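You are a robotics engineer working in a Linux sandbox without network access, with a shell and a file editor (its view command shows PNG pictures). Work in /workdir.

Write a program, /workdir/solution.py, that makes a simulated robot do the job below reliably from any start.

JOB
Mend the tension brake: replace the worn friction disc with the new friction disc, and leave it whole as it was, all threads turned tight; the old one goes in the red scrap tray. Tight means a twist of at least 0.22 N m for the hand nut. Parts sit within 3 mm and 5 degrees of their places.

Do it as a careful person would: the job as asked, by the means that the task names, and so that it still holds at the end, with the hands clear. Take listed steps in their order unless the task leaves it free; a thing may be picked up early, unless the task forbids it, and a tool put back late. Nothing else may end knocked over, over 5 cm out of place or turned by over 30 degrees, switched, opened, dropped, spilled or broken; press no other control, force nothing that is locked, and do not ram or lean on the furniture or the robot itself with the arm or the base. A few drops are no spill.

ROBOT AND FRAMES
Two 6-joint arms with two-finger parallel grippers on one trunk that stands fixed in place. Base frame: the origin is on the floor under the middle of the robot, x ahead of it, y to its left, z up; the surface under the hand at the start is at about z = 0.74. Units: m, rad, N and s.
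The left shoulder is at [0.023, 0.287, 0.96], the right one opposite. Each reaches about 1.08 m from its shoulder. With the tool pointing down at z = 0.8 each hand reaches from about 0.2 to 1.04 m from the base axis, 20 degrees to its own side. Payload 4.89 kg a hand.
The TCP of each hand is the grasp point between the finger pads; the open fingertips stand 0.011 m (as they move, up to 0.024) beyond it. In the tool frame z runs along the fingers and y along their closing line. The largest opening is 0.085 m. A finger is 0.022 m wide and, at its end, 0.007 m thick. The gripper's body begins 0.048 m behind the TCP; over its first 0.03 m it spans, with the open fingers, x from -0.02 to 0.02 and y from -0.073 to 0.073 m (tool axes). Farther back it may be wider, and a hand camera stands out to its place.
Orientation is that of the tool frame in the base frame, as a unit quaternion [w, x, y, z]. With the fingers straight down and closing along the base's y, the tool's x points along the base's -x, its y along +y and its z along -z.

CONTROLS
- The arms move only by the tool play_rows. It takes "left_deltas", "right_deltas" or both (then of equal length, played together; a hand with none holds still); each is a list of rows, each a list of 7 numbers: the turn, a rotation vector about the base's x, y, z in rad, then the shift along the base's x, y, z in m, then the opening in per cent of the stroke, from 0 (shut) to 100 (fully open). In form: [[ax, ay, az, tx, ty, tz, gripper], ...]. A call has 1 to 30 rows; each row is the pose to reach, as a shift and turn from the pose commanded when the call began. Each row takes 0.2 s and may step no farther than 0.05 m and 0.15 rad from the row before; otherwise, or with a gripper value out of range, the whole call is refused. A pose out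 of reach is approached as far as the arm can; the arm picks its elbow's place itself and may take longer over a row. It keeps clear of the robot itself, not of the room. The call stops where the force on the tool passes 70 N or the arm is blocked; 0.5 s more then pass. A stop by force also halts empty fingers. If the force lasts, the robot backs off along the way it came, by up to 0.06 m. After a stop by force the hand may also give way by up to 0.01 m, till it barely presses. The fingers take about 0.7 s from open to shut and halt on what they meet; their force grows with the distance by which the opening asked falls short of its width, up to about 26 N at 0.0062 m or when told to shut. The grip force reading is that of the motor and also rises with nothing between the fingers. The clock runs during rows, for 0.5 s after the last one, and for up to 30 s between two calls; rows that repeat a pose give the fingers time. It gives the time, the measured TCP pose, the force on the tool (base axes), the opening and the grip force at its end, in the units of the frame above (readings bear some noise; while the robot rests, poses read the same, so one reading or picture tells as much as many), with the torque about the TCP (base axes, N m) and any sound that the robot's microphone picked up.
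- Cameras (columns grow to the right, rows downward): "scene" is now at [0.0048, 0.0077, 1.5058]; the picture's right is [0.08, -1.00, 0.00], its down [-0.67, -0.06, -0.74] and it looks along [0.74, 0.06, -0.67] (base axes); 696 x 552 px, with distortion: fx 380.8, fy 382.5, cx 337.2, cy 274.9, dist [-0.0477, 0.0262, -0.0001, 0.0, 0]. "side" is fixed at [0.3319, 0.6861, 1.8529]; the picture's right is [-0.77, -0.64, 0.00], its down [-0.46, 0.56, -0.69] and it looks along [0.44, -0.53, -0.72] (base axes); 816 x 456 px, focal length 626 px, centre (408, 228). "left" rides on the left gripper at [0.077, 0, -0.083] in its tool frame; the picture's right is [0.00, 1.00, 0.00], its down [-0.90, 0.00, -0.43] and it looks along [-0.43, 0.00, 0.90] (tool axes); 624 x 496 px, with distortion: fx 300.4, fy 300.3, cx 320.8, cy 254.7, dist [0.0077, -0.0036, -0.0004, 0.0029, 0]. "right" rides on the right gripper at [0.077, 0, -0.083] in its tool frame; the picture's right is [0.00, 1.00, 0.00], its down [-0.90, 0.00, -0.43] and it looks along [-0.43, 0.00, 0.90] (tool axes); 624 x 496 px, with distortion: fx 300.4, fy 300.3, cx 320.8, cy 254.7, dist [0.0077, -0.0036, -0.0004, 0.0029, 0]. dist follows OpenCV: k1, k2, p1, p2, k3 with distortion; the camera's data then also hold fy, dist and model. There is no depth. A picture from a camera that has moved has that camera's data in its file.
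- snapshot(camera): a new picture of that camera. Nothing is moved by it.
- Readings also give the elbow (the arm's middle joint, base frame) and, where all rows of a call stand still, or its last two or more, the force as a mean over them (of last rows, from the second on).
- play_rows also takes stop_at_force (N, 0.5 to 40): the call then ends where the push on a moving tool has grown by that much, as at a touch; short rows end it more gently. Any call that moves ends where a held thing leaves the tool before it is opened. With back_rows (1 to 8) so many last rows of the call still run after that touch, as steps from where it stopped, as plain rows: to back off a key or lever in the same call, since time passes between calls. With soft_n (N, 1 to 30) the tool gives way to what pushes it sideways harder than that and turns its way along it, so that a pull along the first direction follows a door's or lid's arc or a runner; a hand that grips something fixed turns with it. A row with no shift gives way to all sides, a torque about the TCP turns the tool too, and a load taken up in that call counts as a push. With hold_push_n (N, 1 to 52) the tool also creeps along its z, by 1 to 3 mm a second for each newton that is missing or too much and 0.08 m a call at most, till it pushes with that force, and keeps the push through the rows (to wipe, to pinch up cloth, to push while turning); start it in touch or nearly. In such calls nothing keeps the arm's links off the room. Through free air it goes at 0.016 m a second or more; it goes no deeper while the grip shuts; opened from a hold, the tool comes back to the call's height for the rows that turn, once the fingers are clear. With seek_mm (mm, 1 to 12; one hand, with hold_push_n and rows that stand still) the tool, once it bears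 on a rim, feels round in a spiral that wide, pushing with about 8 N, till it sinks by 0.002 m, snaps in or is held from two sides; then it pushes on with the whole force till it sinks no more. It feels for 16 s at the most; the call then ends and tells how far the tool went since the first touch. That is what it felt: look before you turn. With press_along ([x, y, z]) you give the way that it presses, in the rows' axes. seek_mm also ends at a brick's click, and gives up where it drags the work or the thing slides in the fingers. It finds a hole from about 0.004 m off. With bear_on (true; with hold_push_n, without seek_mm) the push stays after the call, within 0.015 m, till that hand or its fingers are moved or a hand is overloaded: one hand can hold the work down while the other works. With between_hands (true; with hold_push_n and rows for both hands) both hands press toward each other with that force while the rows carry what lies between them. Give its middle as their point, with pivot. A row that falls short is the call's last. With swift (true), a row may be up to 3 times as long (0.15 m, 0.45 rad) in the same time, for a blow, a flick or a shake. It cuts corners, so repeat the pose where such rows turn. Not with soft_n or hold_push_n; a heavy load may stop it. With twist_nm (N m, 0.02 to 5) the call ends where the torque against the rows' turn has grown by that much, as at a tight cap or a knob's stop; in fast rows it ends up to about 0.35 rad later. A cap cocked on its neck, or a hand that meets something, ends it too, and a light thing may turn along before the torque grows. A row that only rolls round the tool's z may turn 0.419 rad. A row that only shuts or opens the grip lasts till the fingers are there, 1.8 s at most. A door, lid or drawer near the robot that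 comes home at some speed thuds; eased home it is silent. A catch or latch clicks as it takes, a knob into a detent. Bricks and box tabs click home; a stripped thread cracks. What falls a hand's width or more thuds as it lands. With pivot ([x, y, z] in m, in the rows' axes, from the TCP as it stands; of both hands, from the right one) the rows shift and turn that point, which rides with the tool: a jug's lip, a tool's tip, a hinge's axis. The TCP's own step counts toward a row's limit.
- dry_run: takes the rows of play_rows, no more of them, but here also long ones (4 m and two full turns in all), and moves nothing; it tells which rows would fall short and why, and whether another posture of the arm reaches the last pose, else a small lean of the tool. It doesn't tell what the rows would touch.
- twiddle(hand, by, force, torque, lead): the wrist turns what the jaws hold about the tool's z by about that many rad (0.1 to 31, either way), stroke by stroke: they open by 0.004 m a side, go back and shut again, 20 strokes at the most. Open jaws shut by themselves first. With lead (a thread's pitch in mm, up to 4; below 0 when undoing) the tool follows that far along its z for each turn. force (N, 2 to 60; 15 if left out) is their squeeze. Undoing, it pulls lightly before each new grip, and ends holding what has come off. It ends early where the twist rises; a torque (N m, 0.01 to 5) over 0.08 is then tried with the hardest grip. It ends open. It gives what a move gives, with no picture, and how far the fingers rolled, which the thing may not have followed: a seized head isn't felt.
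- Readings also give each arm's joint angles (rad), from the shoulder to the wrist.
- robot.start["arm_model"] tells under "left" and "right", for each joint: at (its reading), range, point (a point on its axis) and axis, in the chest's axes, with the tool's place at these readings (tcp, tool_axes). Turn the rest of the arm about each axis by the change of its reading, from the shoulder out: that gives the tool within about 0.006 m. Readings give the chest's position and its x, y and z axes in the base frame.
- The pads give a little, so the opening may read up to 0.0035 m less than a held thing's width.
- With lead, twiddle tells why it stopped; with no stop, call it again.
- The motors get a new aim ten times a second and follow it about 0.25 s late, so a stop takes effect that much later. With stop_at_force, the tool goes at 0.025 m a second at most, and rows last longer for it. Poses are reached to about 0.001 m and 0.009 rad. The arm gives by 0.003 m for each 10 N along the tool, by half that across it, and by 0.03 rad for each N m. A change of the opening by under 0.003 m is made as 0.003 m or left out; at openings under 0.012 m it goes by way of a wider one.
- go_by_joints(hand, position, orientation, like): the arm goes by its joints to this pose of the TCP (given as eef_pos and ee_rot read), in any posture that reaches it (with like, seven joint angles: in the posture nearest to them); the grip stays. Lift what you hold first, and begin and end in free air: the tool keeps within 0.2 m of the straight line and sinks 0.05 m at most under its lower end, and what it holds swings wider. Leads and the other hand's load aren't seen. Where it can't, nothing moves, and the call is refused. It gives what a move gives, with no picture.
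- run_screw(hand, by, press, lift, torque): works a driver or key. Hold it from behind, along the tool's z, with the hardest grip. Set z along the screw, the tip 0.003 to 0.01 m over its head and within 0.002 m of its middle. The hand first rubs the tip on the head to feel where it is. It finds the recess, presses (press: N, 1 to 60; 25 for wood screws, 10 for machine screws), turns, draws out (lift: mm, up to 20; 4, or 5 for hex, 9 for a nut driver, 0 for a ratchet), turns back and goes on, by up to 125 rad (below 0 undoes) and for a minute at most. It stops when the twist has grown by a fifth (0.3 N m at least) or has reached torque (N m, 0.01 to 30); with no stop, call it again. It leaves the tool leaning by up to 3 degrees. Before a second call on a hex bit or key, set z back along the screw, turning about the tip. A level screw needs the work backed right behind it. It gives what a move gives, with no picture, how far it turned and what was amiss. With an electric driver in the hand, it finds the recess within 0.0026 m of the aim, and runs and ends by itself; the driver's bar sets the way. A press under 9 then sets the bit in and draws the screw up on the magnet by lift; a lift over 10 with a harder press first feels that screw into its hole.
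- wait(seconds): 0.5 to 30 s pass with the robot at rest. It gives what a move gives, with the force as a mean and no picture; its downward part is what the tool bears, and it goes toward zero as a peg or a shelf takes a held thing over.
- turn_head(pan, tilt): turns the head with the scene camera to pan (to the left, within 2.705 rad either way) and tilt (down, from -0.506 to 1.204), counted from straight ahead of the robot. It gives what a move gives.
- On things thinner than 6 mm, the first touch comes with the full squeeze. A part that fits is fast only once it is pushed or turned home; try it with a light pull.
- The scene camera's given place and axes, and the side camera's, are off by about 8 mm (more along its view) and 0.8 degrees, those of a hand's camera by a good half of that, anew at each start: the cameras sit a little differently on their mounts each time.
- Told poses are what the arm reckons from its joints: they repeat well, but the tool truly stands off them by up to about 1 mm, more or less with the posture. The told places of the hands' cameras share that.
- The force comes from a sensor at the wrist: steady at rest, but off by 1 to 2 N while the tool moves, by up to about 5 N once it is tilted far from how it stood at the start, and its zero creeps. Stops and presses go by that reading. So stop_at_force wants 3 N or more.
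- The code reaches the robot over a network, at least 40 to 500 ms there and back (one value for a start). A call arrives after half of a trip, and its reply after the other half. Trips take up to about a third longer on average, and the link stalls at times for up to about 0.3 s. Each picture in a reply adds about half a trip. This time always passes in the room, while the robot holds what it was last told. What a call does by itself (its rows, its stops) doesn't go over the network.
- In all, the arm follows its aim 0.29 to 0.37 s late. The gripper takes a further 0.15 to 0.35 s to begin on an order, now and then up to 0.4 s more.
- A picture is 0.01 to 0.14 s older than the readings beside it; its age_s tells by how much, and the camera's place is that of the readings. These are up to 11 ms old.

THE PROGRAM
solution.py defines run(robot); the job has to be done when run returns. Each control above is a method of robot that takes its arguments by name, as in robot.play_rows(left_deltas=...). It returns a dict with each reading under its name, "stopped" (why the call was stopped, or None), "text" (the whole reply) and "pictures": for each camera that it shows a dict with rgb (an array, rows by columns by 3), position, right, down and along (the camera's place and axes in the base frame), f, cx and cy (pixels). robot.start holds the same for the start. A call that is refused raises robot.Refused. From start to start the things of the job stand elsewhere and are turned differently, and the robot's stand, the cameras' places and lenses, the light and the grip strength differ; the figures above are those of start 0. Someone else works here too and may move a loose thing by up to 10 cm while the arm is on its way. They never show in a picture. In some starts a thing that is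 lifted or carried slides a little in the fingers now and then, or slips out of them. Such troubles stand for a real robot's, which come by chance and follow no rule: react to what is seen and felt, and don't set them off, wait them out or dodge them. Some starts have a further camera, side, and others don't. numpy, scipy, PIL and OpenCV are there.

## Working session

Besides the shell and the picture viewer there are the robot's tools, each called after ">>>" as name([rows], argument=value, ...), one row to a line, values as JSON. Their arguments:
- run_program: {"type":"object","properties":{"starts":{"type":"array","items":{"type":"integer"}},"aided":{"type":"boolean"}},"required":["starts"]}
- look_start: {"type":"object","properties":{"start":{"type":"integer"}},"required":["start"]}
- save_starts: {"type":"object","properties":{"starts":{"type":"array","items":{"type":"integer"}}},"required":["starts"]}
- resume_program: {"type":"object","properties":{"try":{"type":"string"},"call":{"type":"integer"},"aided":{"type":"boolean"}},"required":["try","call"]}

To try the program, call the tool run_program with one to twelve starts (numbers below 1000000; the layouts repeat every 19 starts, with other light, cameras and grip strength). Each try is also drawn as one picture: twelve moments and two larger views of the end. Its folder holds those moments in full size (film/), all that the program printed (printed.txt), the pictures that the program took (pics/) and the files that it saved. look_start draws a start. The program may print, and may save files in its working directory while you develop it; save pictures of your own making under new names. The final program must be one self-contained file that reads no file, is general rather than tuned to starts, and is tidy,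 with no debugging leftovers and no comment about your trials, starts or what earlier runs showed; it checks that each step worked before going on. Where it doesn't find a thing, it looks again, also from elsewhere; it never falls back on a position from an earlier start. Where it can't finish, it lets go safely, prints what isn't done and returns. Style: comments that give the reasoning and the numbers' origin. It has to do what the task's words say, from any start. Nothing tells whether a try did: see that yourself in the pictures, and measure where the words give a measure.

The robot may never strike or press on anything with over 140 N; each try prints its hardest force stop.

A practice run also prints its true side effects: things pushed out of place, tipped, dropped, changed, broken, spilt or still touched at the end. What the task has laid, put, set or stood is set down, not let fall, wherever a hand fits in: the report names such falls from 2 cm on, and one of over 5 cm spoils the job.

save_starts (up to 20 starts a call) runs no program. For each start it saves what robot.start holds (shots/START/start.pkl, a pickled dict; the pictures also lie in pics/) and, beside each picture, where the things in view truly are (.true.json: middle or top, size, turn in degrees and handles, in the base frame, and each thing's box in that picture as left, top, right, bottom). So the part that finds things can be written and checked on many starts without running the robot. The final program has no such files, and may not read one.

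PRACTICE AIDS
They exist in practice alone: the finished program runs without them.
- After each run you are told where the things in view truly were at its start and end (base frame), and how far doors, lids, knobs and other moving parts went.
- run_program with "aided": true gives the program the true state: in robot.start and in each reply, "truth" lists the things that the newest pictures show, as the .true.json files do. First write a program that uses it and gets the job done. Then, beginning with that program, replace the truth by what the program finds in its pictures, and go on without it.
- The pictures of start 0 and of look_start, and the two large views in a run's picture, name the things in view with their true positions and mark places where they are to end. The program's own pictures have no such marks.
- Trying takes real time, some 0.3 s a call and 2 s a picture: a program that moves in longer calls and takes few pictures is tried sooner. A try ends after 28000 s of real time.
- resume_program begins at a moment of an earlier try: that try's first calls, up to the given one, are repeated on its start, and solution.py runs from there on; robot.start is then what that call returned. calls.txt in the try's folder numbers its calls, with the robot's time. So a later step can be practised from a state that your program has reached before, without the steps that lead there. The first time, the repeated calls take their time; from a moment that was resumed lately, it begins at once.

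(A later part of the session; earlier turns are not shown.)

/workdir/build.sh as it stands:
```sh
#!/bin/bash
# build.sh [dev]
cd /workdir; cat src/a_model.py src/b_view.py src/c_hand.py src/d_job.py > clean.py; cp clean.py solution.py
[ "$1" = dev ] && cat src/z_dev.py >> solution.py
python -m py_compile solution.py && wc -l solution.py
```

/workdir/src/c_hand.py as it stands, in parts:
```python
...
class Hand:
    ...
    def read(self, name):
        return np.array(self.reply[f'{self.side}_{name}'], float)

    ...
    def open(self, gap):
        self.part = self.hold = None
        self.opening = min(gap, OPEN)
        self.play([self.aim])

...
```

```bash
cd /workdir && cat src/c_hand.py
```

```text
# --------------------------------------------------------------------- hands

OPEN = 0.085
WRIST = 0.242  # from the TCP back to the wrist's middle
REACH = 0.89   # from the arm's first axis to the wrist's middle, a little short of straight


class Hand:
    """One arm. Rows count from the commanded pose, which is kept here as aim:
    the measured one is up to 1 mm off it, and that would add up."""

    def __init__(self, robot, side):
        self.robot, self.side, self.reply = robot, side, robot.start
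        self.aim, self.opening = self.pose, min(self.gap, OPEN)
        self.part = self.hold = None  # what it holds, and that part's pose in the tool frame
        self.mount = None             # of its camera, once calibrated
        self.brake = None             # the brake's pose as this arm reckons it
        model = robot.start['arm_model'][side]
        self.shoulder = np.array(robot.start['chest position']) + model['point'][0]
        self.roll_sign = -np.sign(np.dot(model['axis'][-1], model['tool_axes'][2]))
        self.rest = Pose([0.45, 1.25 * self.shoulder[1], BENCH_Z + 0.33], tool_axes())

    def read(self, name):
        return np.array(self.reply[f'{self.side}_{name}'], float)

    @property
    def pose(self):
        return Pose(self.read('eef_pos'), Rotation.from_quat(np.roll(self.read('ee_rot'), -1)).as_matrix())

    @property
    def gap(self):
        return float(self.read('finger_gap'))

    @property
    def wrist(self):
        """The last joint's angle, growing as the down-pointing tool turns anticlockwise."""
        return self.roll_sign * self.read('joint angles')[-1]

    def slack(self, pose):
        """How much reach is left at a pose."""
        return REACH - np.linalg.norm(pose([0, 0, -WRIST]) - self.shoulder)

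    def look(self):
        reply = self.robot.snapshot(camera=self.side)
        self.reply = {**self.reply, **reply}
        return View(reply['pictures'][self.side], self.pose, self.gap,
                    np.zeros(6) if self.mount is None else self.mount)

    def wait(self, seconds):
        self.reply = self.robot.wait(seconds=seconds)

    def play(self, poses, **options):
        """One call through up to 30 poses. True if it ended at a force or twist asked for."""
        start, goal = self.aim, poses[-1]
        turns, rows = np.zeros(3), []
        for before, pose in zip([start, *poses], poses):
            # Rolls of over half a turn must not wrap round.
            turns = turns + rotvec(pose.R @ before.R.T)
            short = rotvec(pose.R @ start.R.T)
            rows.append([*map(float, turns if np.linalg.norm(turns) > 3 else short),
                         *map(float, pose.p - start.p), 100 * self.opening / OPEN])
        self.reply = self.robot.play_rows(**{f'{self.side}_deltas': rows}, **options)
        why, now = self.reply['stopped'] or '', self.pose
        if 'line' in why:
            way = goal.p - start.p
            self.aim = start.toward(goal, (now.p - start.p) @ way / max(way @ way, 1e-12))
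        elif why or 'seek_mm' in options:
            self.aim = now
        elif 'hold_push_n' in options:
            self.aim = Pose([*goal.p[:2], now.p[2]], goal.R)
        else:
            self.aim = goal
        if self.part and abs(self.gap - self.part.width) > 0.005:
            raise Mishap(f'the {self.part.name} slipped out of the fingers')
        if why and 'asked' not in why and not (self.part and 'left the tool' in why):
            if 'seek_mm' not in options and 'left the tool' not in why:
                raise Mishap(f'the {self.side} arm {why}')
        if np.linalg.norm(now.p - self.aim.p) > 0.012:
            self.aim = now
            raise Mishap(f'the {self.side} arm fell short')
        return 'asked' in why

    def move(self, *way, step=None, **options):
        """Go through poses on straight lines; the last row is repeated, to come to rest."""
        step = step or (0.025 if self.part else 0.04)
        poses = []
        for a, b in zip([self.aim, *way], way):
            count = max(np.linalg.norm(b.p - a.p) / step, np.linalg.norm(rotvec(b.R @ a.R.T)) / 0.13)
            count = max(1, int(np.ceil(count)))
            poses += [a.toward(b, (i + 1) / count) for i in range(count)]
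        poses.append(poses[-1])
        return any(self.play(poses[i:i + 30], **options) for i in range(0, len(poses), 30))

    def feel(self, goal, force, step=0.005):
        """Go slowly until the goal or a touch of this force; True at a touch."""
        return self.move(goal, step=step, stop_at_force=force)

    def settle(self, goal):
        """In free air: reach a pose, even if aim was spoilt by a stop."""
        for _ in range(3):
            if np.linalg.norm(self.aim.p - goal.p) + np.linalg.norm(self.aim.R - goal.R) > 1e-4:
                self.move(goal)
            now = self.pose
            if np.linalg.norm(now.p - goal.p) < 0.001 and np.linalg.norm(rotvec(now.R @ goal.R.T)) < 0.012:
                return
            self.aim = now

    def open(self, gap):
        self.part = self.hold = None
        self.opening = min(gap, OPEN)
        self.play([self.aim])

    def grasp(self, part, hold):
        """Shut on a part that is expected at the pose hold in the tool frame."""
        self.opening = 0.0
        self.play([self.aim] * 2)
        if abs(self.gap - part.width) > 0.002:
            self.play([self.aim] * 4)
        if abs(self.gap - part.width) > 0.003:
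            raise Mishap(f'the fingers shut to {1000 * self.gap:.0f} mm, not on the {part.name}')
        # Parallel jaws bring a round part into their middle.
        middle = hold(part.height / 2 * UP)
        self.part, self.hold, part.pose = part, hold + [0, -middle[1], 0], None

    def roll(self, angle, step=0.4, rest=0, **options):
        """Turn about the vertical, anticlockwise from above. Gives how far it went,
        and whether a twist stopped it."""
        count, before = max(1, int(np.ceil(abs(angle) / step))), self.wrist
        poses = [Pose(self.aim.p, turn(angle * (i + 1) / count * UP) @ self.aim.R) for i in range(count)]
        stopped = self.play(poses + poses[-1:] * rest, **options)
        return abs(self.wrist - before), stopped

    def carrying(self, pose):
        """The tool's pose that brings the held part to pose."""
        return pose @ self.hold.inverse()

    def body(self):
        """Points on the hand and on what it holds, in the tool frame."""
        points = [hand_points(max(self.opening, self.gap))]
        if self.part:
            points += [self.hold(piece.points[::max(1, len(piece.points) // 16)]) for piece in self.part.shape]
        return np.concatenate(points)
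```

```bash
cd /workdir && cat src/d_job.py
```

```text
# ----------------------------------------------------------------------- job

PITCH = 0.00175      # M12
STROKE = 2.6         # to either side; the last joint ends at 3.05
TIGHT, TWIST = 0.22, 0.33  # N m: what is asked, and what is applied to be sure of it
SPARE = 0.016        # the fingers open this much wider than the part
TRIES = 7


def clearance(points, posts):
    """The least distance from points to upright posts."""
    posts = np.array(posts)
    beside = np.linalg.norm(points[:, None, :2] - posts[:, :2], axis=2) - posts[:, 2]
    return float(np.maximum(beside, points[:, None, 2] - posts[:, 3]).min())


class Job:
    def __init__(self, robot):
        self.hands = [Hand(robot, side) for side in ('left', 'right')]
        self.stack, self.new = make_parts()
        self.nut, self.plate, self.worn = self.stack[0], self.stack[3], self.stack[5]
        self.tray = Thing('scrap tray', 'red', .096, TRAY_RIM,
                          [block((-74, 74), (-59, 59), (0, 35), 'red')], round_=False)
        self.peg = Thing('peg block', 'wood', .05, .036, [drum_of(99, (0, 8)), drum_of(30, (8, 36))])
        self.things = [*self.stack, self.new, self.tray, self.peg]
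        self.brake = self.main = self.overview = None
        self.bench = BENCH_Z
        self.thread = 0.0  # rad that the nut is known to run on its thread
        self.active = None

    # ------------------------------------------------------ getting about

    def posts(self, without=None):
        posts = []
        if self.brake:
            for x, radius, top in ((-.03, .067, .02), (.01, .06, .02), (.05, .067, .02), (0, .025, .04),
                                   (0, .006, SPINDLE_TOP), (PIN_X, .004, PIN_TOP)):
                posts.append((*self.brake([x, 0, 0])[:2], radius, self.bench + top))
        for thing in self.things:
            if thing.pose and thing is not without:
                posts += thing.posts()
        return posts

    def use(self, hand):
        """Only one hand is over the bench at a time."""
        if self.active is not hand:
            for other in self.hands:
                if other is not hand and apart(other.aim.p, other.rest.p) > 0.01:
                    self.travel(other, other.rest)
            self.active = hand

    def travel(self, hand, goal):
        """Go straight as seen from above, and no higher than it takes to pass over
        things: a part that slips from there falls least."""
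        start, body = hand.aim, hand.body()
        posts = np.array(self.posts() or [(0, 0, 0, 0)])
        count = int(max(apart(start.p, goal.p) / (0.025 if hand.part else 0.035),
                        np.linalg.norm(rotvec(goal.R @ start.R.T)) / 0.125)) + 1
        way = [start.toward(goal, i / count) for i in range(count + 1)]
        need = []
        for pose in way:
            points = pose(body)
            near = np.linalg.norm(points[:, None, :2] - posts[:, :2], axis=2) < posts[:, 2] + 0.02
            # Parts on the bench are up to 32 mm tall and may have been moved unseen.
            tops = np.maximum((near * (posts[:, 3] + 0.009)).max(1), self.bench + 0.04)
            need.append(pose.p[2] + (tops - points[:, 2]).max())
        need = np.maximum.reduce([need, np.r_[need[1:], 0], np.r_[0, need[:-1]]])
        rising, falling = np.maximum.accumulate(need), np.maximum.accumulate(need[::-1])[::-1]
        heights = np.maximum(np.minimum(rising, falling), [pose.p[2] for pose in way])
        way = [Pose([*pose.p[:2], z], pose.R) for pose, z in zip(way, heights)] + [goal]
        hand.move(*(b for a, b in zip([start, *way], way) if b is goal or
                    np.linalg.norm(a.p - b.p) + np.linalg.norm(a.R - b.R) > 1e-3))

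    def nearest_hand(self, point):
        return min(self.hands, key=lambda hand: apart(hand.shoulder, point) - 0.12 * (hand is self.active))

    def look_at(self, point, distance=0.19, hand=None, lean=0.0):
        """A picture with the point in its middle, from as near and as steeply as the arm can."""
        hand = hand or self.nearest_hand(point)
        self.use(hand)
        outward = np.arctan2(*(point - hand.shoulder)[1::-1])
        options = []
        for more in np.radians([0, 10, 20, 30]):
            axes = tool_axes(outward if more > 0.2 else 0.0, lean + more)
            for d in np.arange(distance, 0.5, 0.02):
                pose = Pose(point - axes @ (np.array([0.077, 0, -0.083]) + d * np.array([-0.43, 0, 0.903])), axes)
                if not self.brake or clearance(pose(hand_points(OPEN)), self.posts()) > 0.025:
                    break
            options.append(pose)
        pose = max(options, key=lambda pose: min(hand.slack(pose), 0))
        outward = np.array([np.cos(outward), np.sin(outward), 0])
        hand.opening = OPEN
        self.travel(hand, pose + 1.1 * min(hand.slack(pose), 0) * outward)
        view = hand.look()
        if hand.mount is None:
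            if fit([view], [], Pose(), np.zeros(6), True, (8, 6, 5, 4, 3, 2, 2), slide=50)[1] > 0.5:
                hand.mount = view.mount
        return view

    def viewpoints(self, around):
        """Places to survey the bench from, the nearest to around first."""
        x, y = (self.brake.p if self.brake else [0.8, 0.05, 0])[:2]
        places = [np.array([x + dx, y + dy, self.bench]) for dx in (0.04, -0.2) for dy in (0, 0.3, -0.3, 0.55, -0.55)]
        return [np.array([*around[:2], self.bench])] + sorted(places, key=lambda p: apart(p, around))

    # --------------------------------------------------- finding the brake

    def brake_shape(self):
        """The closed brake, by the outlines that stand out best."""
        shape = list(BASE)
        for part in self.stack[:5]:
            pieces = plate_outline((0, 8)) if part is self.plate else part.shape[:1]
            shape += placed(pieces, Pose(part.seat * UP))
        return shape

    def spot_brake(self, view):
        """The board behind the brake shows it in print too; that fails the fit in depth."""
        shape, best = self.brake_shape(), (0.0, None)
        for middle, area in sorted(view.blobs('blue'), key=lambda blob: -blob[1])[:4]:
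            point = view.ground(middle, self.bench)
            if point is None or area < 500:
                continue
            for red, _ in sorted(view.blobs('red'), key=lambda blob: np.linalg.norm(blob[0] - middle))[:1]:
                for yaw in np.radians(np.arange(0, 360, 6)):
                    score, pose = view.match(BASE, 'blue', upright(point, yaw), middle, 20)
                    if score > 0.35:
                        pose, support = fit([view], shape, pose, [.01, .01, 0, 0, 0, .06], reaches=(5, 3, 2))
                        best = max(best, (support, pose), key=lambda entry: entry[0])
        return best[1] if best[0] > 0.45 else None

    def find_brake(self):
        first = self.hands[0]
        for point in self.viewpoints(np.array([0.8, 0.05])):
            guess = self.spot_brake(self.look_at(point, 0.42))
            if not guess:
                continue
            self.brake = guess
            for part in self.stack:
                part.pose = self.seat(part)
            hand = max(self.hands, key=lambda h: min(h.slack(Pose(guess(0.19 * UP), tool_axes())), -0.02))
            # A far, a near and a slanted view tell the camera's aim and the bench's height.
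            views = [self.look_at(guess(0.04 * UP) - [0.07, 0, 0], 0.38, hand),
                     self.look_at(guess(0.10 * UP), 0.24, hand, lean=np.radians(35)),
                     self.look_at(guess(0.11 * UP), 0.19, hand)]
            for view in views:
                view.mount = views[-1].mount
            pose, support = fit(views, self.brake_shape(), guess, [.01, .01, .005, 0, 0, .05], True,
                                (5, 4, 3, 2, 1.5, 1.5), slide=14)
            if support > 0.55:
                self.brake = hand.brake = pose
                self.main, self.bench, self.overview, hand.mount = hand, pose.p[2], views[0], views[0].mount
                for part in self.stack:
                    part.pose = self.seat(part)
                return
        raise GiveUp('the brake was not found')

    def seat(self, part, hand=None):
        return (hand and hand.brake or self.brake) @ Pose(part.seat * UP)

    def on_spindle(self, part):
        return apart(part.pose.p, self.brake.p) < 0.008

    # ------------------------------------------------ finding loose things

    def floor(self, point):
        """The height of what lies under a point."""
        x, y, _ = self.brake.inverse()(point)
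        if -0.075 < x < 0.095 and abs(y) < 0.05:
            return self.bench + BASE_TOP
        return self.bench + TRAY_FLOOR * self.in_tray(point)

    def in_tray(self, point):
        return bool(self.tray.pose) and (abs(self.tray.pose.inverse()(point))[:2] < [0.069, 0.054]).all()

    def rests(self, thing, point):
        """The ways in which a thing may lie at about this point."""
        point = np.array([*point[:2], self.bench if thing is self.tray else self.floor(point)])
        yaws = [0.0] if thing.round else np.radians(np.arange(0, 360, 12))
        poses = [upright(point, yaw) for yaw in yaws]
        if thing is self.new:
            poses.append(upright([*point[:2], self.bench + PEG_SEAT]))
        if thing is not self.tray:
            if not thing.reversible:
                poses += [pose @ Pose(thing.height * UP, turn([np.pi, 0, 0])) for pose in poses]
            if thing.height > thing.radius / 2 and thing.round:
                side = Pose([-thing.height / 2, 0, thing.radius], turn([0, np.pi / 2, 0]))
                poses += [upright(point, yaw) @ side for yaw in np.radians(np.arange(0, 360, 20))]
        return poses

    def recognise(self, view, thing):
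        """The thing's pose if the view shows it, to a few mm."""
        others = [t for t in self.things if t.pose and t is not thing]
        found = []
        for middle, area in view.blobs(thing.colour):
            point = view.ground(middle, self.bench + thing.height / 2)
            if point is None or apart(point, view.tool.p) > 0.45 or self.brake.inverse()(point)[1] > 0.3:
                continue
            size = area * (np.linalg.norm(point - view.told.p) / view.focal[0]) ** 2 / (np.pi * thing.radius ** 2)
            if 0.25 < size < 6 and not any(t.colour == thing.colour and apart(t.pose.p, point) < 0.012 for t in others):
                found += [view.match(thing.shape, thing.colour, pose, middle, 8) for pose in self.rests(thing, point)]
        if thing is not self.tray:
            for z in np.arange(thing.seat, SPINDLE_TOP + 0.002, 0.004):
                for yaw in [0.0] if thing.round else np.radians(np.arange(0, 360, 12)):
                    found.append(view.match(thing.shape, thing.colour, self.brake @ upright(z * UP, yaw), reach=2))
        # Of two readings that fit alike, the upright one is the likelier.
        score, pose = max(found, key=lambda entry: entry[0] - 0.04 * (entry[1].tilt > 0.1), default=(0, None))
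        return pose if score > 0.5 else None

    def refine(self, view, thing, pose):
        """A pose to half a mm, if the thing is within some mm of it."""
        score, pose = view.match(thing.shape, thing.colour, pose, reach=6)
        turning = 0.0 if thing.round and pose.tilt < 0.1 else 0.15
        pose, _ = fit([view], thing.shape, pose, [.004, .004, 0, 0, 0, turning], reaches=(4, 3, 2, 1.5))
        return pose if view.match(thing.shape, thing.colour, pose, reach=2)[0] > 0.55 else None

    def locate(self, thing, around):
        """Look closely where the thing was; failing that, search the bench."""
        guess, surveys = thing.pose, iter(self.viewpoints(thing.pose.p if thing.pose else around))
        thing.pose = None
        for _ in range(30):
            if guess:
                thing.pose = guess
                view = self.look_at(guess(thing.height / 2 * UP), 0.3 if thing is self.tray else 0.19)
                thing.pose = None
                pose = self.recognise(view, thing)
                if pose and apart(pose.p, guess.p) < 0.03:
                    thing.pose = self.refine(view, thing, pose)
                    if thing.pose:
                        return
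                    pose = None
                guess = pose
            else:
                point = next(surveys, None)
                if point is None:
                    break
                guess = self.recognise(self.look_at(point, 0.36), thing)
        raise GiveUp(f'the {thing.name} was not found')

    # ------------------------------------------------------ taking a part

    def heading(self):
        """The approach square to the pin, which then passes beside the knuckles."""
        return wrap(2 * (self.brake.yaw + np.pi / 2)) / 2

    def choose_grip(self, part, pose, hands, wish=0.0):
        """A hand, and its pose for a part at pose that is in reach and clear of the neighbours."""
        options = []
        floor = self.floor(pose.p) - pose.p[2] + 0.002
        for hand in hands:
            for heading in np.radians(np.arange(-90, 91, 10)):
                tool = pose @ part.grip(heading - pose.yaw, floor)
                room = clearance(tool(hand_points(part.width + SPARE)), self.posts(without=part))
                merit = (30 * min(room - 0.012, 0) + 60 * min(hand.slack(tool + 0.03 * UP), 0)
                         - 0.1 * abs(wrap(heading - wish)) - 0.3 * (hand is not hands[0]))
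                options.append((merit, hand, tool))
        return max(options, key=lambda option: option[0])[1:]

    def take_from_spindle(self, part, hand):
        self.use(hand)
        brake = hand.brake or self.brake
        pose = upright([*brake.p[:2], part.pose.p[2]], part.pose.yaw)
        tool = pose @ part.grip(self.heading() - pose.yaw)
        # From above the spindle's tip, or aslant from in front of it.
        back = -0.05 * tool.R[:, 2] if part.lean else (self.bench + 0.195 - tool.p[2]) * UP
        hand.opening = part.width + SPARE
        self.travel(hand, tool + back)
        hand.settle(tool + back)
        if not hand.brake:
            # The other arm's reckoning is off by up to 1 mm as well.
            view = hand.look()
            hand.brake = fit([view], BASE, brake, [.001, .001, 0, 0, 0, 0], True, (5, 4, 3, 2), slide=8)[0]
            tool = tool + (hand.brake.p - brake.p)
            pose = pose + (hand.brake.p - brake.p)
        if hand.feel(tool, 10, step=0.01):
            raise Mishap(f'the hand met something on its way to the {part.name}')
        hand.grasp(part, tool.inverse() @ pose)

    def lift_off(self, hand):
        """Draw the held part up over the spindle's tip."""
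        rise = self.bench + SPINDLE_TOP + 0.012 - (hand.aim @ hand.hold).p[2]
        if rise > 0 and hand.feel(hand.aim + rise * UP, 20):
            raise Mishap(f'the {hand.part.name} does not come off')

    def take_from_bench(self, part, hands):
        pose = part.pose
        if part.reversible and pose.tilt > np.pi / 2 + 0.3:
            pose = pose @ Pose(part.height * UP, turn([np.pi, 0, 0]))
        if pose.tilt > 0.5:
            raise GiveUp(f'the {part.name} has fallen over')
        wish = 0.0 if part.round else np.clip(wrap(pose.yaw - self.brake.yaw) + self.heading(), -1.57, 1.57)
        hand, tool = self.choose_grip(part, pose, hands, wish)
        self.use(hand)
        hand.opening = part.width + SPARE
        over = tool + (part.height + 0.012) * UP
        self.travel(hand, over)
        hand.settle(over)
        if hand.feel(tool, 6):
            raise Mishap(f'the hand met something on its way to the {part.name}')
        # It may have been moved since the last picture.
        view = hand.look()
        seen, support = fit([view], part.shape, pose, [.002, .002, 0, 0, 0, 0 if part.round else .03], slide=8)
        if apart(seen.p, pose.p) > 0.003 or support < 0.25:
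            raise Mishap(f'the {part.name} is no longer where it was')
        hand.grasp(part, tool.inverse() @ (pose if part.lean else seen))
        if hand.feel(hand.aim + 0.02 * UP, 15):
            raise Mishap(f'the {part.name} does not come up')

    # ----------------------------------------------------- putting it down

    def free_spot(self, part, hand):
        """The nearest bare place before the brake that both this and the main hand reach.
        The space behind parts that are taken aslant is kept free for the camera."""
        posts = self.posts(without=part)
        if self.new.pose and not self.on_spindle(self.new):
            posts += [(self.new.pose.p[0] - d, self.new.pose.p[1], 0.03, self.bench + 1) for d in (0.06, 0.13)]
        best = (-np.inf, None)
        for dx in np.arange(-0.27, -0.11, 0.015):
            for dy in np.arange(-0.3, 0.36, 0.015):
                pose = upright([*(self.brake.p[:2] + [dx, dy]), self.bench], self.brake.yaw)
                tool = pose @ part.grip(self.heading() - pose.yaw, 0.002)
                room = min(clearance(np.concatenate([pose(p.points[::4]) for p in part.shape]), posts) - 0.055,
                           clearance(tool(hand_points(part.width + SPARE)), posts) - 0.02)
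                # Someone may move it by 10 cm, and it should still be in reach then.
                slack = min(hand.slack(tool), self.main.slack(tool) - 0.1)
                ring = self.overview.project(pose.p + np.pad(grid(0.05, 0.025), ((0, 0), (0, 1))))
                bare = sample(self.overview.mask('bench'), ring[None]).mean()
                merit = 10 * min(room, 0) + 3 * min(slack, 0) + min(bare - 0.9, 0) - np.hypot(dx, dy)
                best = max(best, (merit, pose), key=lambda entry: entry[0])
        return best[1]

    def set_down(self, hand, pose):
        """Lower the held part to pose until it or the fingers touch, and let go."""
        part = hand.part
        tool = hand.carrying(pose)
        lowest = tool(hand.body())[:, 2].min()
        tool = tool + max(pose.p[2] - lowest, 0) * UP
        self.travel(hand, tool + 0.012 * UP)
        touched = hand.feel(tool + -0.005 * UP, 4, step=0.002)
        if touched and hand.aim.p[2] > tool.p[2] + 0.009:
            raise Mishap(f'something is in the way of the {part.name}')
        hand.open(part.width + SPARE)
        part.pose = pose
        hand.move(hand.aim + (part.height + 0.02) * UP)

    def level(self, hand, point, heading):
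        """The upright pose at point that the held part gets with the tool on this heading."""
        closing = hand.hold.R.T @ [0, 1, 0]
        return upright(point, heading + np.pi / 2 - np.arctan2(closing[1], closing[0]))

    def park(self, hand):
        spot = self.free_spot(hand.part, hand)
        if hand.part.round:
            spot = self.level(hand, spot.p, self.heading())
        self.set_down(hand, spot)

    def scrap(self, hand):
        point = self.tray.pose(TRAY_FLOOR * UP)
        poses = [self.level(hand, point, heading) for heading in np.radians([0, 15, -15, 30, -30])]
        self.set_down(hand, max(poses, key=lambda pose: min(hand.slack(hand.carrying(pose) + 0.05 * UP), 0)))

    # ------------------------------------------------------- the spindle

    def thread_on(self, hand):
        """Bring the held part's bore over the spindle, and slide it down to its seat."""
        part, brake = hand.part, hand.brake

        def at(z, yaw=0.0):
            point = brake(z * UP)
            return hand.carrying(self.level(hand, point, self.heading()) if part.round
                                 else upright(point, brake.yaw + yaw))

        self.travel(hand, at(SPINDLE_TOP + 0.015))
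        hand.settle(at(SPINDLE_TOP + 0.015))
        self.check_hold(hand)
        hand.settle(at(SPINDLE_TOP + 0.006))
        if part is self.nut:
            return self.screw_on(hand)
        # The bores have 1 mm of play and a 1 mm chamfer, which leads in under 10 N.
        if hand.feel(at(SPINDLE_TOP - 0.009), 10, step=0.002):
            hand.play([hand.aim] * 5, hold_push_n=8, seek_mm=5, press_along=[0, 0, -1])
            if (hand.pose @ hand.hold).p[2] > brake.p[2] + SPINDLE_TOP - 0.007:
                raise Mishap(f'the {part.name} did not find the spindle')
        seat = brake.p[2] + part.seat
        hand.feel(hand.aim + (seat - 0.005 - (hand.aim @ hand.hold).p[2]) * UP, 8)
        high = (hand.pose @ hand.hold).p[2] - seat
        if high > 0.004:
            raise Mishap(f'the {part.name} stops {1000 * high:.0f} mm over its seat')
        hand.open(part.width + SPARE)
        part.pose = self.seat(part)
        self.back_off(hand)

    def check_hold(self, hand):
        """See whether the part has slid in the fingers."""
        hand.look()

    def back_off(self, hand):
        """Out along the fingers, which is the free way from the spindle."""
        hand.feel(hand.aim + -0.05 * hand.aim.R[:, 2], 25, step=0.01)

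    # ------------------------------------------------------------ the nut

    def regrip(self, hand, wrist, z):
        """Let go of the nut, turn the wrist to this angle, and grip again at height z."""
        hold = hand.hold
        hand.open(self.nut.width + 0.012)
        hand.roll(wrist - hand.wrist)
        hand.aim = Pose([*hand.aim.p[:2], hand.pose.p[2]], hand.aim.R)
        hand.settle(Pose([*hand.brake.p[:2], z], hand.aim.R))
        hand.grasp(self.nut, hold)

    def unscrew(self, hand):
        """Turn under a pull of 3 N: the hand then follows the thread, and rises
        with the nut as soon as that is free."""
        home, z, turned = hand.wrist, hand.aim.p[2], 0.0
        for _ in range(12):
            before = hand.pose.p[2]
            angle, stuck = hand.roll(STROKE - hand.wrist, rest=4, hold_push_n=3, press_along=[0, 0, 1], twist_nm=1.2)
            if hand.pose.p[2] - before > angle / (2 * np.pi) * PITCH + 0.004:
                self.thread = max(self.thread, turned)
                self.lift_off(hand)
                hand.roll(home - hand.wrist)
                return
            if stuck:
                break
            turned += angle
            self.regrip(hand, -STROKE, z + min(turned / (2 * np.pi) * PITCH, 0.01))
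        raise Mishap('the hand nut does not come off')

    def screw_on(self, hand):
        """Run the nut down under a push of 4 N, quickly as far as the thread is known to
        go, then slowly: the twist rises by 2.5 N m a rad at the end, and stops come late."""
        hand.play([hand.aim] * 5, hold_push_n=5)
        home, z, turned = hand.wrist, hand.pose.p[2], 0.0
        while turned < 45:
            if hand.wrist < 0.1 - STROKE:
                self.regrip(hand, STROKE, z - turned / (2 * np.pi) * PITCH)
            room, quick = hand.wrist + STROKE, self.thread - 1.0 - turned
            angle, step = (min(room, quick), 0.4) if quick > 0.3 else (min(room, 1.5), 0.05)
            angle, stopped = hand.roll(-angle, step, hold_push_n=4, twist_nm=0.15)
            turned += angle
            if stopped or hand.read('wrist_torque')[2] > 0.2:
                break
        if not self.thread - 3 < turned < 45:
            raise Mishap(f'the hand nut has not taken the thread ({turned:.0f} rad)')
        if hand.wrist < 0.5 - STROKE:
            self.regrip(hand, 0.0, hand.pose.p[2])
        twist = 0.0
        for _ in range(20):
            hand.roll(-0.025, rest=2)
            twist = max(twist, hand.read('wrist_torque')[2])
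            if twist > TWIST:
                break
        hand.open(self.nut.width + SPARE)
        self.nut.pose = self.seat(self.nut)
        self.back_off(hand)
        hand.roll(home - hand.wrist)
        if twist < TIGHT + 0.04:
            raise Mishap(f'the hand nut took only {twist:.2f} N m')
        print(f'hand nut tightened to {twist:.2f} N m')

    # ---------------------------------------------------------- the steps

    def recover(self, part):
        """After a mishap: hands empty and clear. Gives the place to search from."""
        hand = self.active
        hand.wait(1.5)
        place = hand.pose.p
        if hand.part and abs(hand.gap - part.width) < 0.005:
            # Still held: down till it rests on something, so that it does not fall.
            hand.feel(Pose([*hand.aim.p[:2], self.bench], hand.aim.R), 5)
            part.pose = hand.pose @ hand.hold
        hand.open(max(part.width, hand.gap) + SPARE)
        self.back_off(hand)
        if abs(hand.wrist) > 2 and hand.aim.R[2, 2] < -0.99:
            hand.roll(-hand.wrist)
        return place

    def bring(self, part, goal):
        """Take a part from wherever it is to goal: 'bench', 'tray' or 'spindle'."""
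        sure, place = self.on_spindle(part) and goal != 'spindle', part.pose.p
        for _ in range(TRIES):
            try:
                if goal == 'tray':
                    self.locate(self.tray, self.brake.p)
                if not sure:
                    self.locate(part, place)
                sure = False
                hand = self.nearest_hand(self.tray.pose.p) if goal == 'tray' else self.main
                if self.on_spindle(part):
                    self.take_from_spindle(part, hand)
                    self.unscrew(hand) if part is self.nut else self.lift_off(hand)
                else:
                    self.take_from_bench(part, sorted(self.hands, key=lambda other: other is not hand))
                if self.active is not hand:
                    self.park(self.active)
                    continue
                {'bench': self.park, 'tray': self.scrap, 'spindle': self.thread_on}[goal](hand)
                return
            except Mishap as mishap:
                print(f'{mishap}; trying again')
                place = self.recover(part)
        raise GiveUp(f'the {part.name} could not be brought to the {goal}')

    def find_supplies(self):
        for thing, side in ((self.tray, -1), (self.new, 1)):
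            thing.pose = self.recognise(self.overview, thing)
            if not thing.pose:
                self.locate(thing, self.brake.p + [0, 0.25 * side, 0])
        self.peg.pose = upright([*self.new.pose.p[:2], self.bench])

    def steps(self):
        yield 'find the brake', self.find_brake
        yield 'find the tray and the new disc', self.find_supplies
        for part in self.stack[:5]:
            yield f'take the {part.name} off', lambda part=part: self.bring(part, 'bench')
        yield 'put the worn disc in the scrap tray', lambda: self.bring(self.worn, 'tray')
        for part in [self.new, *self.stack[4::-1]]:
            yield f'fit the {part.name}', lambda part=part: self.bring(part, 'spindle')

    def withdraw(self):
        for hand in self.hands:
            if hand.part:
                self.recover(hand.part)
            self.travel(hand, hand.rest)


def run(robot):
    job = Job(robot)
    todo = list(job.steps())
    try:
        while todo:
            todo[0][1]()
            todo.pop(0)
        print('done: the new disc is in, the brake is closed, the worn disc is in the tray')
    except (GiveUp, Mishap, robot.Refused) as reason:
        print(f'stopped: {reason}\nnot done: ' + '; '.join(name for name, _ in todo))
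    try:
        job.withdraw()
    except (Mishap, robot.Refused) as reason:
        print(f'the hands could not go all the way back: {reason}')
```

```bash
cd /workdir && cat src/z_dev.py && cat dev/t1.py && cat dev/data.py && cat dev/show.py && ls dev runs
```

```text
# ---- DEV WRAPPER (not part of the final program)
import pickle, sys, time, traceback
_run = run
class _Spy:
    def __init__(s, robot):
        s._r = robot; s.start = robot.start; s.Refused = robot.Refused; s.f = open('trace.txt', 'w'); s.log = []; s.n = 0
    def __getattr__(s, name):
        def call(**k):
            r = getattr(s._r, name)(**k); s.n += 1
            fr = sys._getframe(1); names = []; job = None
            while fr:
                if fr.f_code.co_name not in ('play', '<genexpr>', '<lambda>', 'run', '<module>') and 'solution' in fr.f_code.co_filename: names.append(fr.f_code.co_name)
                if isinstance(fr.f_locals.get('self'), Job):
                    job = fr.f_locals['self']
                    if fr.f_code.co_name == 'bring': names[-1] = fr.f_locals['part'].name.split()[-1][:6] + '>' + fr.f_locals['goal'][:3]
                fr = fr.f_back
            side = k.get('camera') or ('right' if 'right_deltas' in k else 'left' if 'left_deltas' in k else job.active.side)
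            h = job.hands[side == 'right']; T = {t['name']: t for t in r.get('truth') or []}
            p = np.array(r[side + '_eef_pos']); R = Rotation.from_quat(np.roll(r[side + '_ee_rot'], -1)).as_matrix(); msg = ''
            if h.part:
                t = next((t for n, t in T.items() if n.replace(' friction', '') == h.part.name), None)
                if t:
                    c = np.array(t['centre']); a = np.radians(t['yaw'])
                    if not h.part.round: c = c - .024 * np.array([np.cos(a), np.sin(a), 0])
                    msg = f"held_err {((c - Pose(p, R)(h.hold(h.part.height / 2 * UP))) * 1e3).round(1)} tilt {t['tilt']} yaw {t['yaw']}"
            extra = [l[:150] for l in r['text'].split('\n') if l.startswith(('heard', 'stopped', 'went', 'row ')) or 'short' in l or 'since the first' in l]
            print(s.n, r['time_s'], side[0], '/'.join(names[::-1]), (p * 1e3).round(1), 'f', r[side + '_contact_force'], 'tz', r[side + '_wrist_torque'][2], 'gap', r[side + '_finger_gap'], msg, extra or '', file=s.f, flush=True)
            if name == 'snapshot':
                c = dict(r['pictures'][side]); c['rgb'] = cv2.imencode('.png', c['rgb'])[1]
                s.log.append(dict(n=s.n, tag='/'.join(names[::-1]), cam=side, pic=c, truth=T, p=p, R=R, gap=r[side + '_finger_gap'], t=r['time_s'], mount=h.mount,
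                                  brake=job.brake and (job.brake.p, job.brake.R), held=h.part and (h.part.name, h.hold.p, h.hold.R), things={t.name: (t.pose.p, t.pose.R) for t in job.things if t.pose}))
            return r
        return call
def run(robot):
    spy = _Spy(robot)
    try: _run(spy)
    finally: pickle.dump(spy.log, open('log.pkl', 'wb'))
import sys,time,pickle; sys.path.insert(0,'/workdir')
from clean import *; from dev.data import *
np.set_printoptions(precision=1,suppress=True,linewidth=170)
class FR: start=pickle.load(open('shots/0/start.pkl','rb'))
cal=pickle.load(open('dev/cal.pkl','rb'))
for s in STARTS[:int(sys.argv[1])]:
    L=loadlog(f'runs/009_start{s}'); J=Job(FR); e=L[1]; c=np.array(e['truth']['hand nut']['centre'])
    v=View(e['pic'],Pose(e['p'],e['R']),e['gap'],np.zeros(6)); t0=time.process_time()
    su=fit([v],[],Pose(),np.zeros(6),True,(8,6,5,4,3,2,2),slide=50)[1]; t1=time.process_time()
    g=J.spot_brake(v); print(s,'pads',round(su,2),(v.mount-cal[s][1])*1e3,'brake',g and ((g.p-c)[:2]*1e3,round(np.degrees(g.yaw),1)),round(t1-t0,1),round(time.process_time()-t1,1),end=' ')
    J.brake=cal[s][0]; J.bench=J.brake.p[2]
    for th,n in((J.tray,'scrap tray'),(J.new,'new friction disc')):
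        p=J.recognise(v,th); print(p and (p.p-e['truth'][n]['centre'])*1e3,end=' ')
    print()
    for e in L:
        k=e['tag'].split()[0]
        if k in('parked','done','before','lifted') and e['cam']=='left' and e['R'][2,2]<-.9 and k!='lifted':
            n=e['tag'][len(k)+1:]; th=[p for p in J.stack if p.name==n][0]; t=e['truth'][n]; c=np.array(t['centre']); a=np.radians(t['yaw'])
            if not th.round: c-=.024*np.array([np.cos(a),np.sin(a),0])
            v=View(e['pic'],Pose(e['p'],e['R']),e['gap'],cal[s][1]); t0=time.process_time(); p=J.recognise(v,th); q=p and J.refine(v,th,p)
            err=q and (q(th.height/2*UP)-c)*1e3
            if q is None or abs(err).max()>1.6 or q.tilt>.1: print('    ',e['tag'],p and round(v.match(th.shape,th.colour,p,reach=2)[0],2),err,q and round(q.tilt,1),round(time.process_time()-t0,1))
import pickle, numpy as np, cv2, glob
def loadlog(d):
    L=pickle.load(open(d+'/log.pkl','rb'))
    for e in L:
        c=e['pic']; c['rgb']=cv2.imdecode(c['rgb'],1)
        for k in ('position','right','down','along'): c[k]=np.array(c[k])
    return L
STARTS=[0,1,2,3,4,5,6,7,9,10,11,12]
import sys; sys.path.insert(0,'/workdir')
from dev.data import *
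# show.py out cols scale run:idx[,idx..] ...
out,cols,sc=sys.argv[1],int(sys.argv[2]),float(sys.argv[3]); ims=[]
for a in sys.argv[4:]:
    r,ids=a.split(':'); L=loadlog('runs/'+r)
    for i in ids.split(','):
        for j in ([int(i)] if i.lstrip('-').isdigit() else [k for k,e in enumerate(L) if e['tag']==i.replace('_',' ')][:1]):
            im=cv2.resize(L[j]['pic']['rgb'],None,fx=sc,fy=sc,interpolation=cv2.INTER_AREA if sc<1 else cv2.INTER_CUBIC)
            cv2.putText(im,f"{r} {j} {L[j]['tag']}",(3,12),0,0.4,(255,255,0)); ims.append(im)
w=max(i.shape[1] for i in ims);h=max(i.shape[0] for i in ims)
M=np.zeros((h*((len(ims)+cols-1)//cols),w*cols,3),np.uint8)
for k,i in enumerate(ims): M[h*(k//cols):h*(k//cols)+i.shape[0],w*(k%cols):w*(k%cols)+i.shape[1]]=i
cv2.imwrite(out,M[...,::-1])
dev:
an1.py
base0.py
cal.pkl
cam.py
core.py
data.py
e1.py
e2.py
e3.py
e4.py
e5.py
e6.py
e7.py
e8.py
e9.py
g1.py
g2.py
g3.py
g4.py
g5.py
g6.py
g7.py
g8.py
geo.pkl
geo2.pkl
mont.py
show.py
t1.py

runs:
002_start8
003_start8
004_start8
005_start8
006_start8
007_start8
008_start0
008_start1
008_start2
008_start3
009_start0
009_start1
009_start10
009_start11
009_start12
009_start2
009_start3
009_start4
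009_start5
009_start6
009_start7
009_start9
010_start7
011_start7
012_start7
013_start7
```

```bash
cd /workdir && sed -i 's/J.brake=cal\[s\]\[0\];/J.brake=Pose(cal[s][0].p,cal[s][0].R);/' dev/t1.py && time python dev/t1.py 12
```

```text
0 pads 0.88 [-0.1 -0.2  0.1 -0.1  0.6  1.3] brake (array([-0. , -0.5]), np.float64(-89.8)) 0.1 1.3 [  5.   -0.4 -17.4] [ 13.8  14.1 -26.4] 
     before hand nut 0.54 None None 0.1
1 pads 0.91 [-0.4  0.  -0.4 -3.   1.2  0.9] brake (array([ 1.5, -0.3]), np.float64(-89.7)) 0.1 1.4 [  7.2  -1.3 -16.4] [-0.9 -2.  -3.4] 
2 pads 0.95 [ 0.3 -0.2 -0.5 -1.8  1.4  0. ] brake (array([0.9, 0.6]), np.float64(-89.5)) 0.1 1.5 None [  6.6  14.9 -25.7] 
3 pads 0.9 [-0.5 -0.1 -0.5 -0.1  1.3 -0.5] brake (array([ 0.4, -0.1]), np.float64(-89.5)) 0.1 1.1 [  5.8  -1.1 -16.7] [  6.4   8.5 -25.7] 
4 pads 0.91 [ 0.1  0.1 -0.3 -1.3 -0.7  0.5] brake (array([ 1.3, -0.6]), np.float64(-89.6)) 0.1 1.1 [  8.6  -1.6 -16.8] [ 0.1 -4.  -3.8] 
     parked thrust collar 1.0 [ 2.7 -0.8  0.7] 0.0 0.1
5 pads 0.86 [-0.2  0.3  0.2 -0.7  0.3 -1.2] brake (array([0.8, 0.2]), np.float64(-89.3)) 0.1 0.8 [  6.3  -1.  -17.2] [  8.3   8.8 -26.2] 
     before hand nut 0.54 None None 0.2
     parked thrust collar 1.0 [ 2.6 -0.2  0.3] 0.0 0.1
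6 pads 0.89 [-0.1 -0.2 -0.2 -2.1  2.3  0.7] brake (array([1.2, 0.6]), np.float64(-89.2)) 0.1 1.4 [  4.9   0.9 -15.8] [ 12.2  14.5 -24.8] 
     before thrust collar 0.78 [ 0.5 -0.1  1.7] 0.0 0.1
     parked thrust collar 0.99 [0.3 0.1 1.7] 0.0 0.1
     done thrust collar 0.71 [0.5 0.2 1.7] 0.0 0.1
7 pads 0.84 [ 0.3  0.1 -0.2  2.2 -1.1  1.8] brake (array([ 0.2, -0.1]), np.float64(-89.3)) 0.1 1.4 [  5.7  -0.6 -17. ] [-3.1 -2.8 -4. ] 
9 pads 0.88 [-0.2  0.1 -0.7  0.6  2.2  0.4] brake (array([-0. ,  0.2]), np.float64(-89.8)) 0.1 1.2 [  6.2  -1.8 -17.4] [  8.4  18.  -26.4] 
     done pressure plate 0.9 [ 1.6 -0.5 -0.4] 0.0 5.7
10 pads 0.38 [-3.3 -1.8 -4.5  2.2  5.9 -3.1] brake (array([-1.8, -1.1]), np.float64(-89.0)) 0.2 0.9 [  3.9  -3.6 -17.2] [  7.3  17.7 -26.2] 
     parked thrust collar 0.98 [ 2.1 -0.4  0.3] 0.0 0.1
     before pressure plate 0.72 [-1.   0.4  3.8] 0.0 5.9
11 pads 0.8 [ 0.   0.1 -0.6  0.5  1.6 -1. ] brake (array([0.3, 1. ]), np.float64(-89.4)) 0.1 0.5 [  6.   -1.6 -17.2] [-1.7 -0.1 -4.2] 
12 pads 0.88 [ 0.   0.1 -0.1 -1.2  1.3  0.5] brake (array([0.7, 0.4]), np.float64(-89.5)) 0.1 1.0 [  6.7   0.5 -16.4] [-2.  -1.7 -3.4] 
real	3m6.748s
user	3m5.454s
sys	0m0.332s
```

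>>> run_program(starts=[0,1,2,3], aided=true)

```text
start 0: the program crashed; ended at 6 s after 3 calls; force stops 0; side effects: none; picture: runs/014_start0/film.png
truly, at the start (base frame, m): new friction disc middle [0.903, 0.238, 0.766], turned 31.0 degrees; brake drum middle [0.78, -0.05, 0.804], turned -90.0 degrees; pressure plate middle [0.78, -0.074, 0.827], turned -90.0 degrees; brake spring middle [0.78, -0.05, 0.851], turned -90.0 degrees; thrust collar middle [0.78, -0.05, 0.872], turned -90.0 degrees; hand nut middle [0.78, -0.05, 0.889], turned -90.0 degrees; red scrap tray top [0.87, -0.35, 0.745], turned -90.0 degrees
truly, at the end (base frame, m): new friction disc middle [0.903, 0.238, 0.766], turned 31.0 degrees; brake drum middle [0.78, -0.05, 0.804], turned -90.0 degrees; pressure plate middle [0.78, -0.074, 0.827], turned -90.0 degrees; brake spring middle [0.78, -0.05, 0.851], turned -90.0 degrees; thrust collar middle [0.78, -0.05, 0.872], turned -90.0 degrees; hand nut middle [0.78, -0.05, 0.889], turned -90.0 degrees; red scrap tray top [0.87, -0.35, 0.745], turned -90.0 degrees; disc peg middle [0.903, 0.238, 0.758], turned -59.0 degrees; leaflet middle [1.098, 0.061, 0.873], turned -91.0 degrees
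Traceback (most recent call last):
  File "solution.py", line 1189, in run
    try: _run(spy)
         ~~~~^^^^^
  File "solution.py", line 1143, in run
    todo[0][1]()
    ~~~~~~~~~~^^
  File "solution.py", line 745, in find_brake
    guess = self.spot_brake(self.look_at(point, 0.42))
                            ~~~~~~~~~~~~^^^^^^^^^^^^^
  File "solution.py", line 705, in look_at
    view = hand.look()
  File "solution.py", line 511, in look
    reply = self.robot.snapshot(camera=self.side)
  File "solution.py", line 1172, in call
    p = np.array(r[side + '_eef_pos']); R = Rotation.from_quat(np.roll(r[side + '_ee_rot'], -1)).as_matrix(); msg = ''
                 ~^^^^^^^^^^^^^^^^^^^
KeyError: 'left_eef_pos'

start 1: the program crashed; ended at 8 s after 3 calls; force stops 0; side effects: none; picture: runs/014_start1/film.png
truly, at the start (base frame, m): new friction disc middle [0.942, 0.38, 0.766], turned -39.0 degrees; brake drum middle [0.83, 0.1, 0.804], turned -90.0 degrees; pressure plate middle [0.83, 0.076, 0.827], turned -90.0 degrees; brake spring middle [0.83, 0.1, 0.851], turned -90.0 degrees; thrust collar middle [0.83, 0.1, 0.872], turned -90.0 degrees; hand nut middle [0.83, 0.1, 0.889], turned -90.0 degrees; red scrap tray top [0.92, -0.2, 0.745], turned -90.0 degrees
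truly, at the end (base frame, m): new friction disc middle [0.942, 0.38, 0.766], turned -39.0 degrees; brake drum middle [0.83, 0.1, 0.804], turned -90.0 degrees; pressure plate middle [0.83, 0.076, 0.827], turned -90.0 degrees; brake spring middle [0.83, 0.1, 0.851], turned -90.0 degrees; thrust collar middle [0.83, 0.1, 0.872], turned -90.0 degrees; hand nut middle [0.83, 0.1, 0.889], turned -90.0 degrees; red scrap tray top [0.92, -0.2, 0.745], turned -90.0 degrees; scrap tray middle [0.92, -0.2, 0.757], turned -90.0 degrees
Traceback (most recent call last):
  File "solution.py", line 1189, in run
    try: _run(spy)
         ~~~~^^^^^
  File "solution.py", line 1143, in run
    todo[0][1]()
    ~~~~~~~~~~^^
  File "solution.py", line 745, in find_brake
    guess = self.spot_brake(self.look_at(point, 0.42))
                            ~~~~~~~~~~~~^^^^^^^^^^^^^
  File "solution.py", line 705, in look_at
    view = hand.look()
  File "solution.py", line 511, in look
    reply = self.robot.snapshot(camera=self.side)
  File "solution.py", line 1172, in call
    p = np.array(r[side + '_eef_pos']); R = Rotation.from_quat(np.roll(r[side + '_ee_rot'], -1)).as_matrix(); msg = ''
                 ~^^^^^^^^^^^^^^^^^^^
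KeyError: 'left_eef_pos'

start 2: the program crashed; ended at 8 s after 3 calls; force stops 0; side effects: none; picture: runs/014_start2/film.png
truly, at the start (base frame, m): new friction disc middle [0.848, 0.423, 0.766], turned 28.0 degrees; brake drum middle [0.88, 0.15, 0.804], turned -90.0 degrees; pressure plate middle [0.88, 0.126, 0.827], turned -90.0 degrees; brake spring middle [0.88, 0.15, 0.851], turned -90.0 degrees; thrust collar middle [0.88, 0.15, 0.872], turned -90.0 degrees; hand nut middle [0.88, 0.15, 0.889], turned -90.0 degrees; red scrap tray top [0.97, -0.15, 0.745], turned -90.0 degrees; disc peg middle [0.848, 0.423, 0.758], turned -62.0 degrees
truly, at the end (base frame, m): new friction disc middle [0.848, 0.423, 0.766], turned 28.0 degrees; brake drum middle [0.88, 0.15, 0.804], turned -90.0 degrees; pressure plate middle [0.88, 0.126, 0.827], turned -90.0 degrees; brake spring middle [0.88, 0.15, 0.851], turned -90.0 degrees; thrust collar middle [0.88, 0.15, 0.872], turned -90.0 degrees; hand nut middle [0.88, 0.15, 0.889], turned -90.0 degrees; red scrap tray top [0.97, -0.15, 0.745], turned -90.0 degrees; scrap tray middle [0.97, -0.15, 0.757], turned -90.0 degrees
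Traceback (most recent call last):
  File "solution.py", line 1189, in run
    try: _run(spy)
         ~~~~^^^^^
  File "solution.py", line 1143, in run
    todo[0][1]()
    ~~~~~~~~~~^^
  File "solution.py", line 745, in find_brake
    guess = self.spot_brake(self.look_at(point, 0.42))
                            ~~~~~~~~~~~~^^^^^^^^^^^^^
  File "solution.py", line 705, in look_at
    view = hand.look()
  File "solution.py", line 511, in look
    reply = self.robot.snapshot(camera=self.side)
  File "solution.py", line 1172, in call
    p = np.array(r[side + '_eef_pos']); R = Rotation.from_quat(np.roll(r[side + '_ee_rot'], -1)).as_matrix(); msg = ''
                 ~^^^^^^^^^^^^^^^^^^^
KeyError: 'left_eef_pos'

start 3: the program crashed; ended at 6 s after 3 calls; force stops 0; side effects: none; picture: runs/014_start3/film.png
truly, at the start (base frame, m): new friction disc middle [0.755, 0.201, 0.766], turned -16.0 degrees; brake drum middle [0.78, 0.05, 0.804], turned -90.0 degrees; pressure plate middle [0.78, 0.026, 0.827], turned -90.0 degrees; brake spring middle [0.78, 0.05, 0.851], turned -90.0 degrees; thrust collar middle [0.78, 0.05, 0.872], turned -90.0 degrees; hand nut middle [0.78, 0.05, 0.889], turned -90.0 degrees; red scrap tray top [0.87, -0.25, 0.745], turned -90.0 degrees; disc peg middle [0.755, 0.201, 0.758], turned -106.0 degrees
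truly, at the end (base frame, m): new friction disc middle [0.755, 0.201, 0.766], turned -16.0 degrees; brake drum middle [0.78, 0.05, 0.804], turned -90.0 degrees; pressure plate middle [0.78, 0.026, 0.827], turned -90.0 degrees; brake spring middle [0.78, 0.05, 0.851], turned -90.0 degrees; thrust collar middle [0.78, 0.05, 0.872], turned -90.0 degrees; hand nut middle [0.78, 0.05, 0.889], turned -90.0 degrees; red scrap tray top [0.87, -0.25, 0.745], turned -90.0 degrees; disc peg middle [0.755, 0.201, 0.758], turned -106.0 degrees; scrap tray middle [0.87, -0.25, 0.757], turned -90.0 degrees
Traceback (most recent call last):
  File "solution.py", line 1189, in run
    try: _run(spy)
         ~~~~^^^^^
  File "solution.py", line 1143, in run
    todo[0][1]()
    ~~~~~~~~~~^^
  File "solution.py", line 745, in find_brake
    guess = self.spot_brake(self.look_at(point, 0.42))
                            ~~~~~~~~~~~~^^^^^^^^^^^^^
  File "solution.py", line 705, in look_at
    view = hand.look()
  File "solution.py", line 511, in look
    reply = self.robot.snapshot(camera=self.side)
  File "solution.py", line 1172, in call
    p = np.array(r[side + '_eef_pos']); R = Rotation.from_quat(np.roll(r[side + '_ee_rot'], -1)).as_matrix(); msg = ''
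                 ~^^^^^^^^^^^^^^^^^^^
KeyError: 'left_eef_pos'
```

```bash
cd /workdir && python - <<'E'
import re
s=open('src/z_dev.py').read()
s=s.replace("r = getattr(s._r, name)(**k); s.n += 1","r0 = getattr(s._r, name)(**k); s.n += 1; r = s.last = {**s.last, **r0}").replace("s.n = 0\n","s.n = 0; s.last = robot.start\n").replace("            return r\n","            return r0\n")
open('src/z_dev.py','w').write(s)
E
./build.sh dev; cat runs/014_start0/calls.txt; ls runs/014_start0 runs/014_start0/pics; ls v | head -50
```

```text
1190 solution.py
1 2.9 s play_rows
2 5.4 s play_rows
3 5.7 s snapshot
runs/014_start0:
calls.txt
film
film.png
log.pkl
pics
printed.txt
solution.py
trace.txt

runs/014_start0/pics:
000_left.json
000_left.png
000_right.json
000_right.png
000_scene.json
000_scene.png
000_side.json
000_side.png
004_left.json
004_left.png
a.png
scenes0.png
scenes1.png
scenes2.png
side0.png
```

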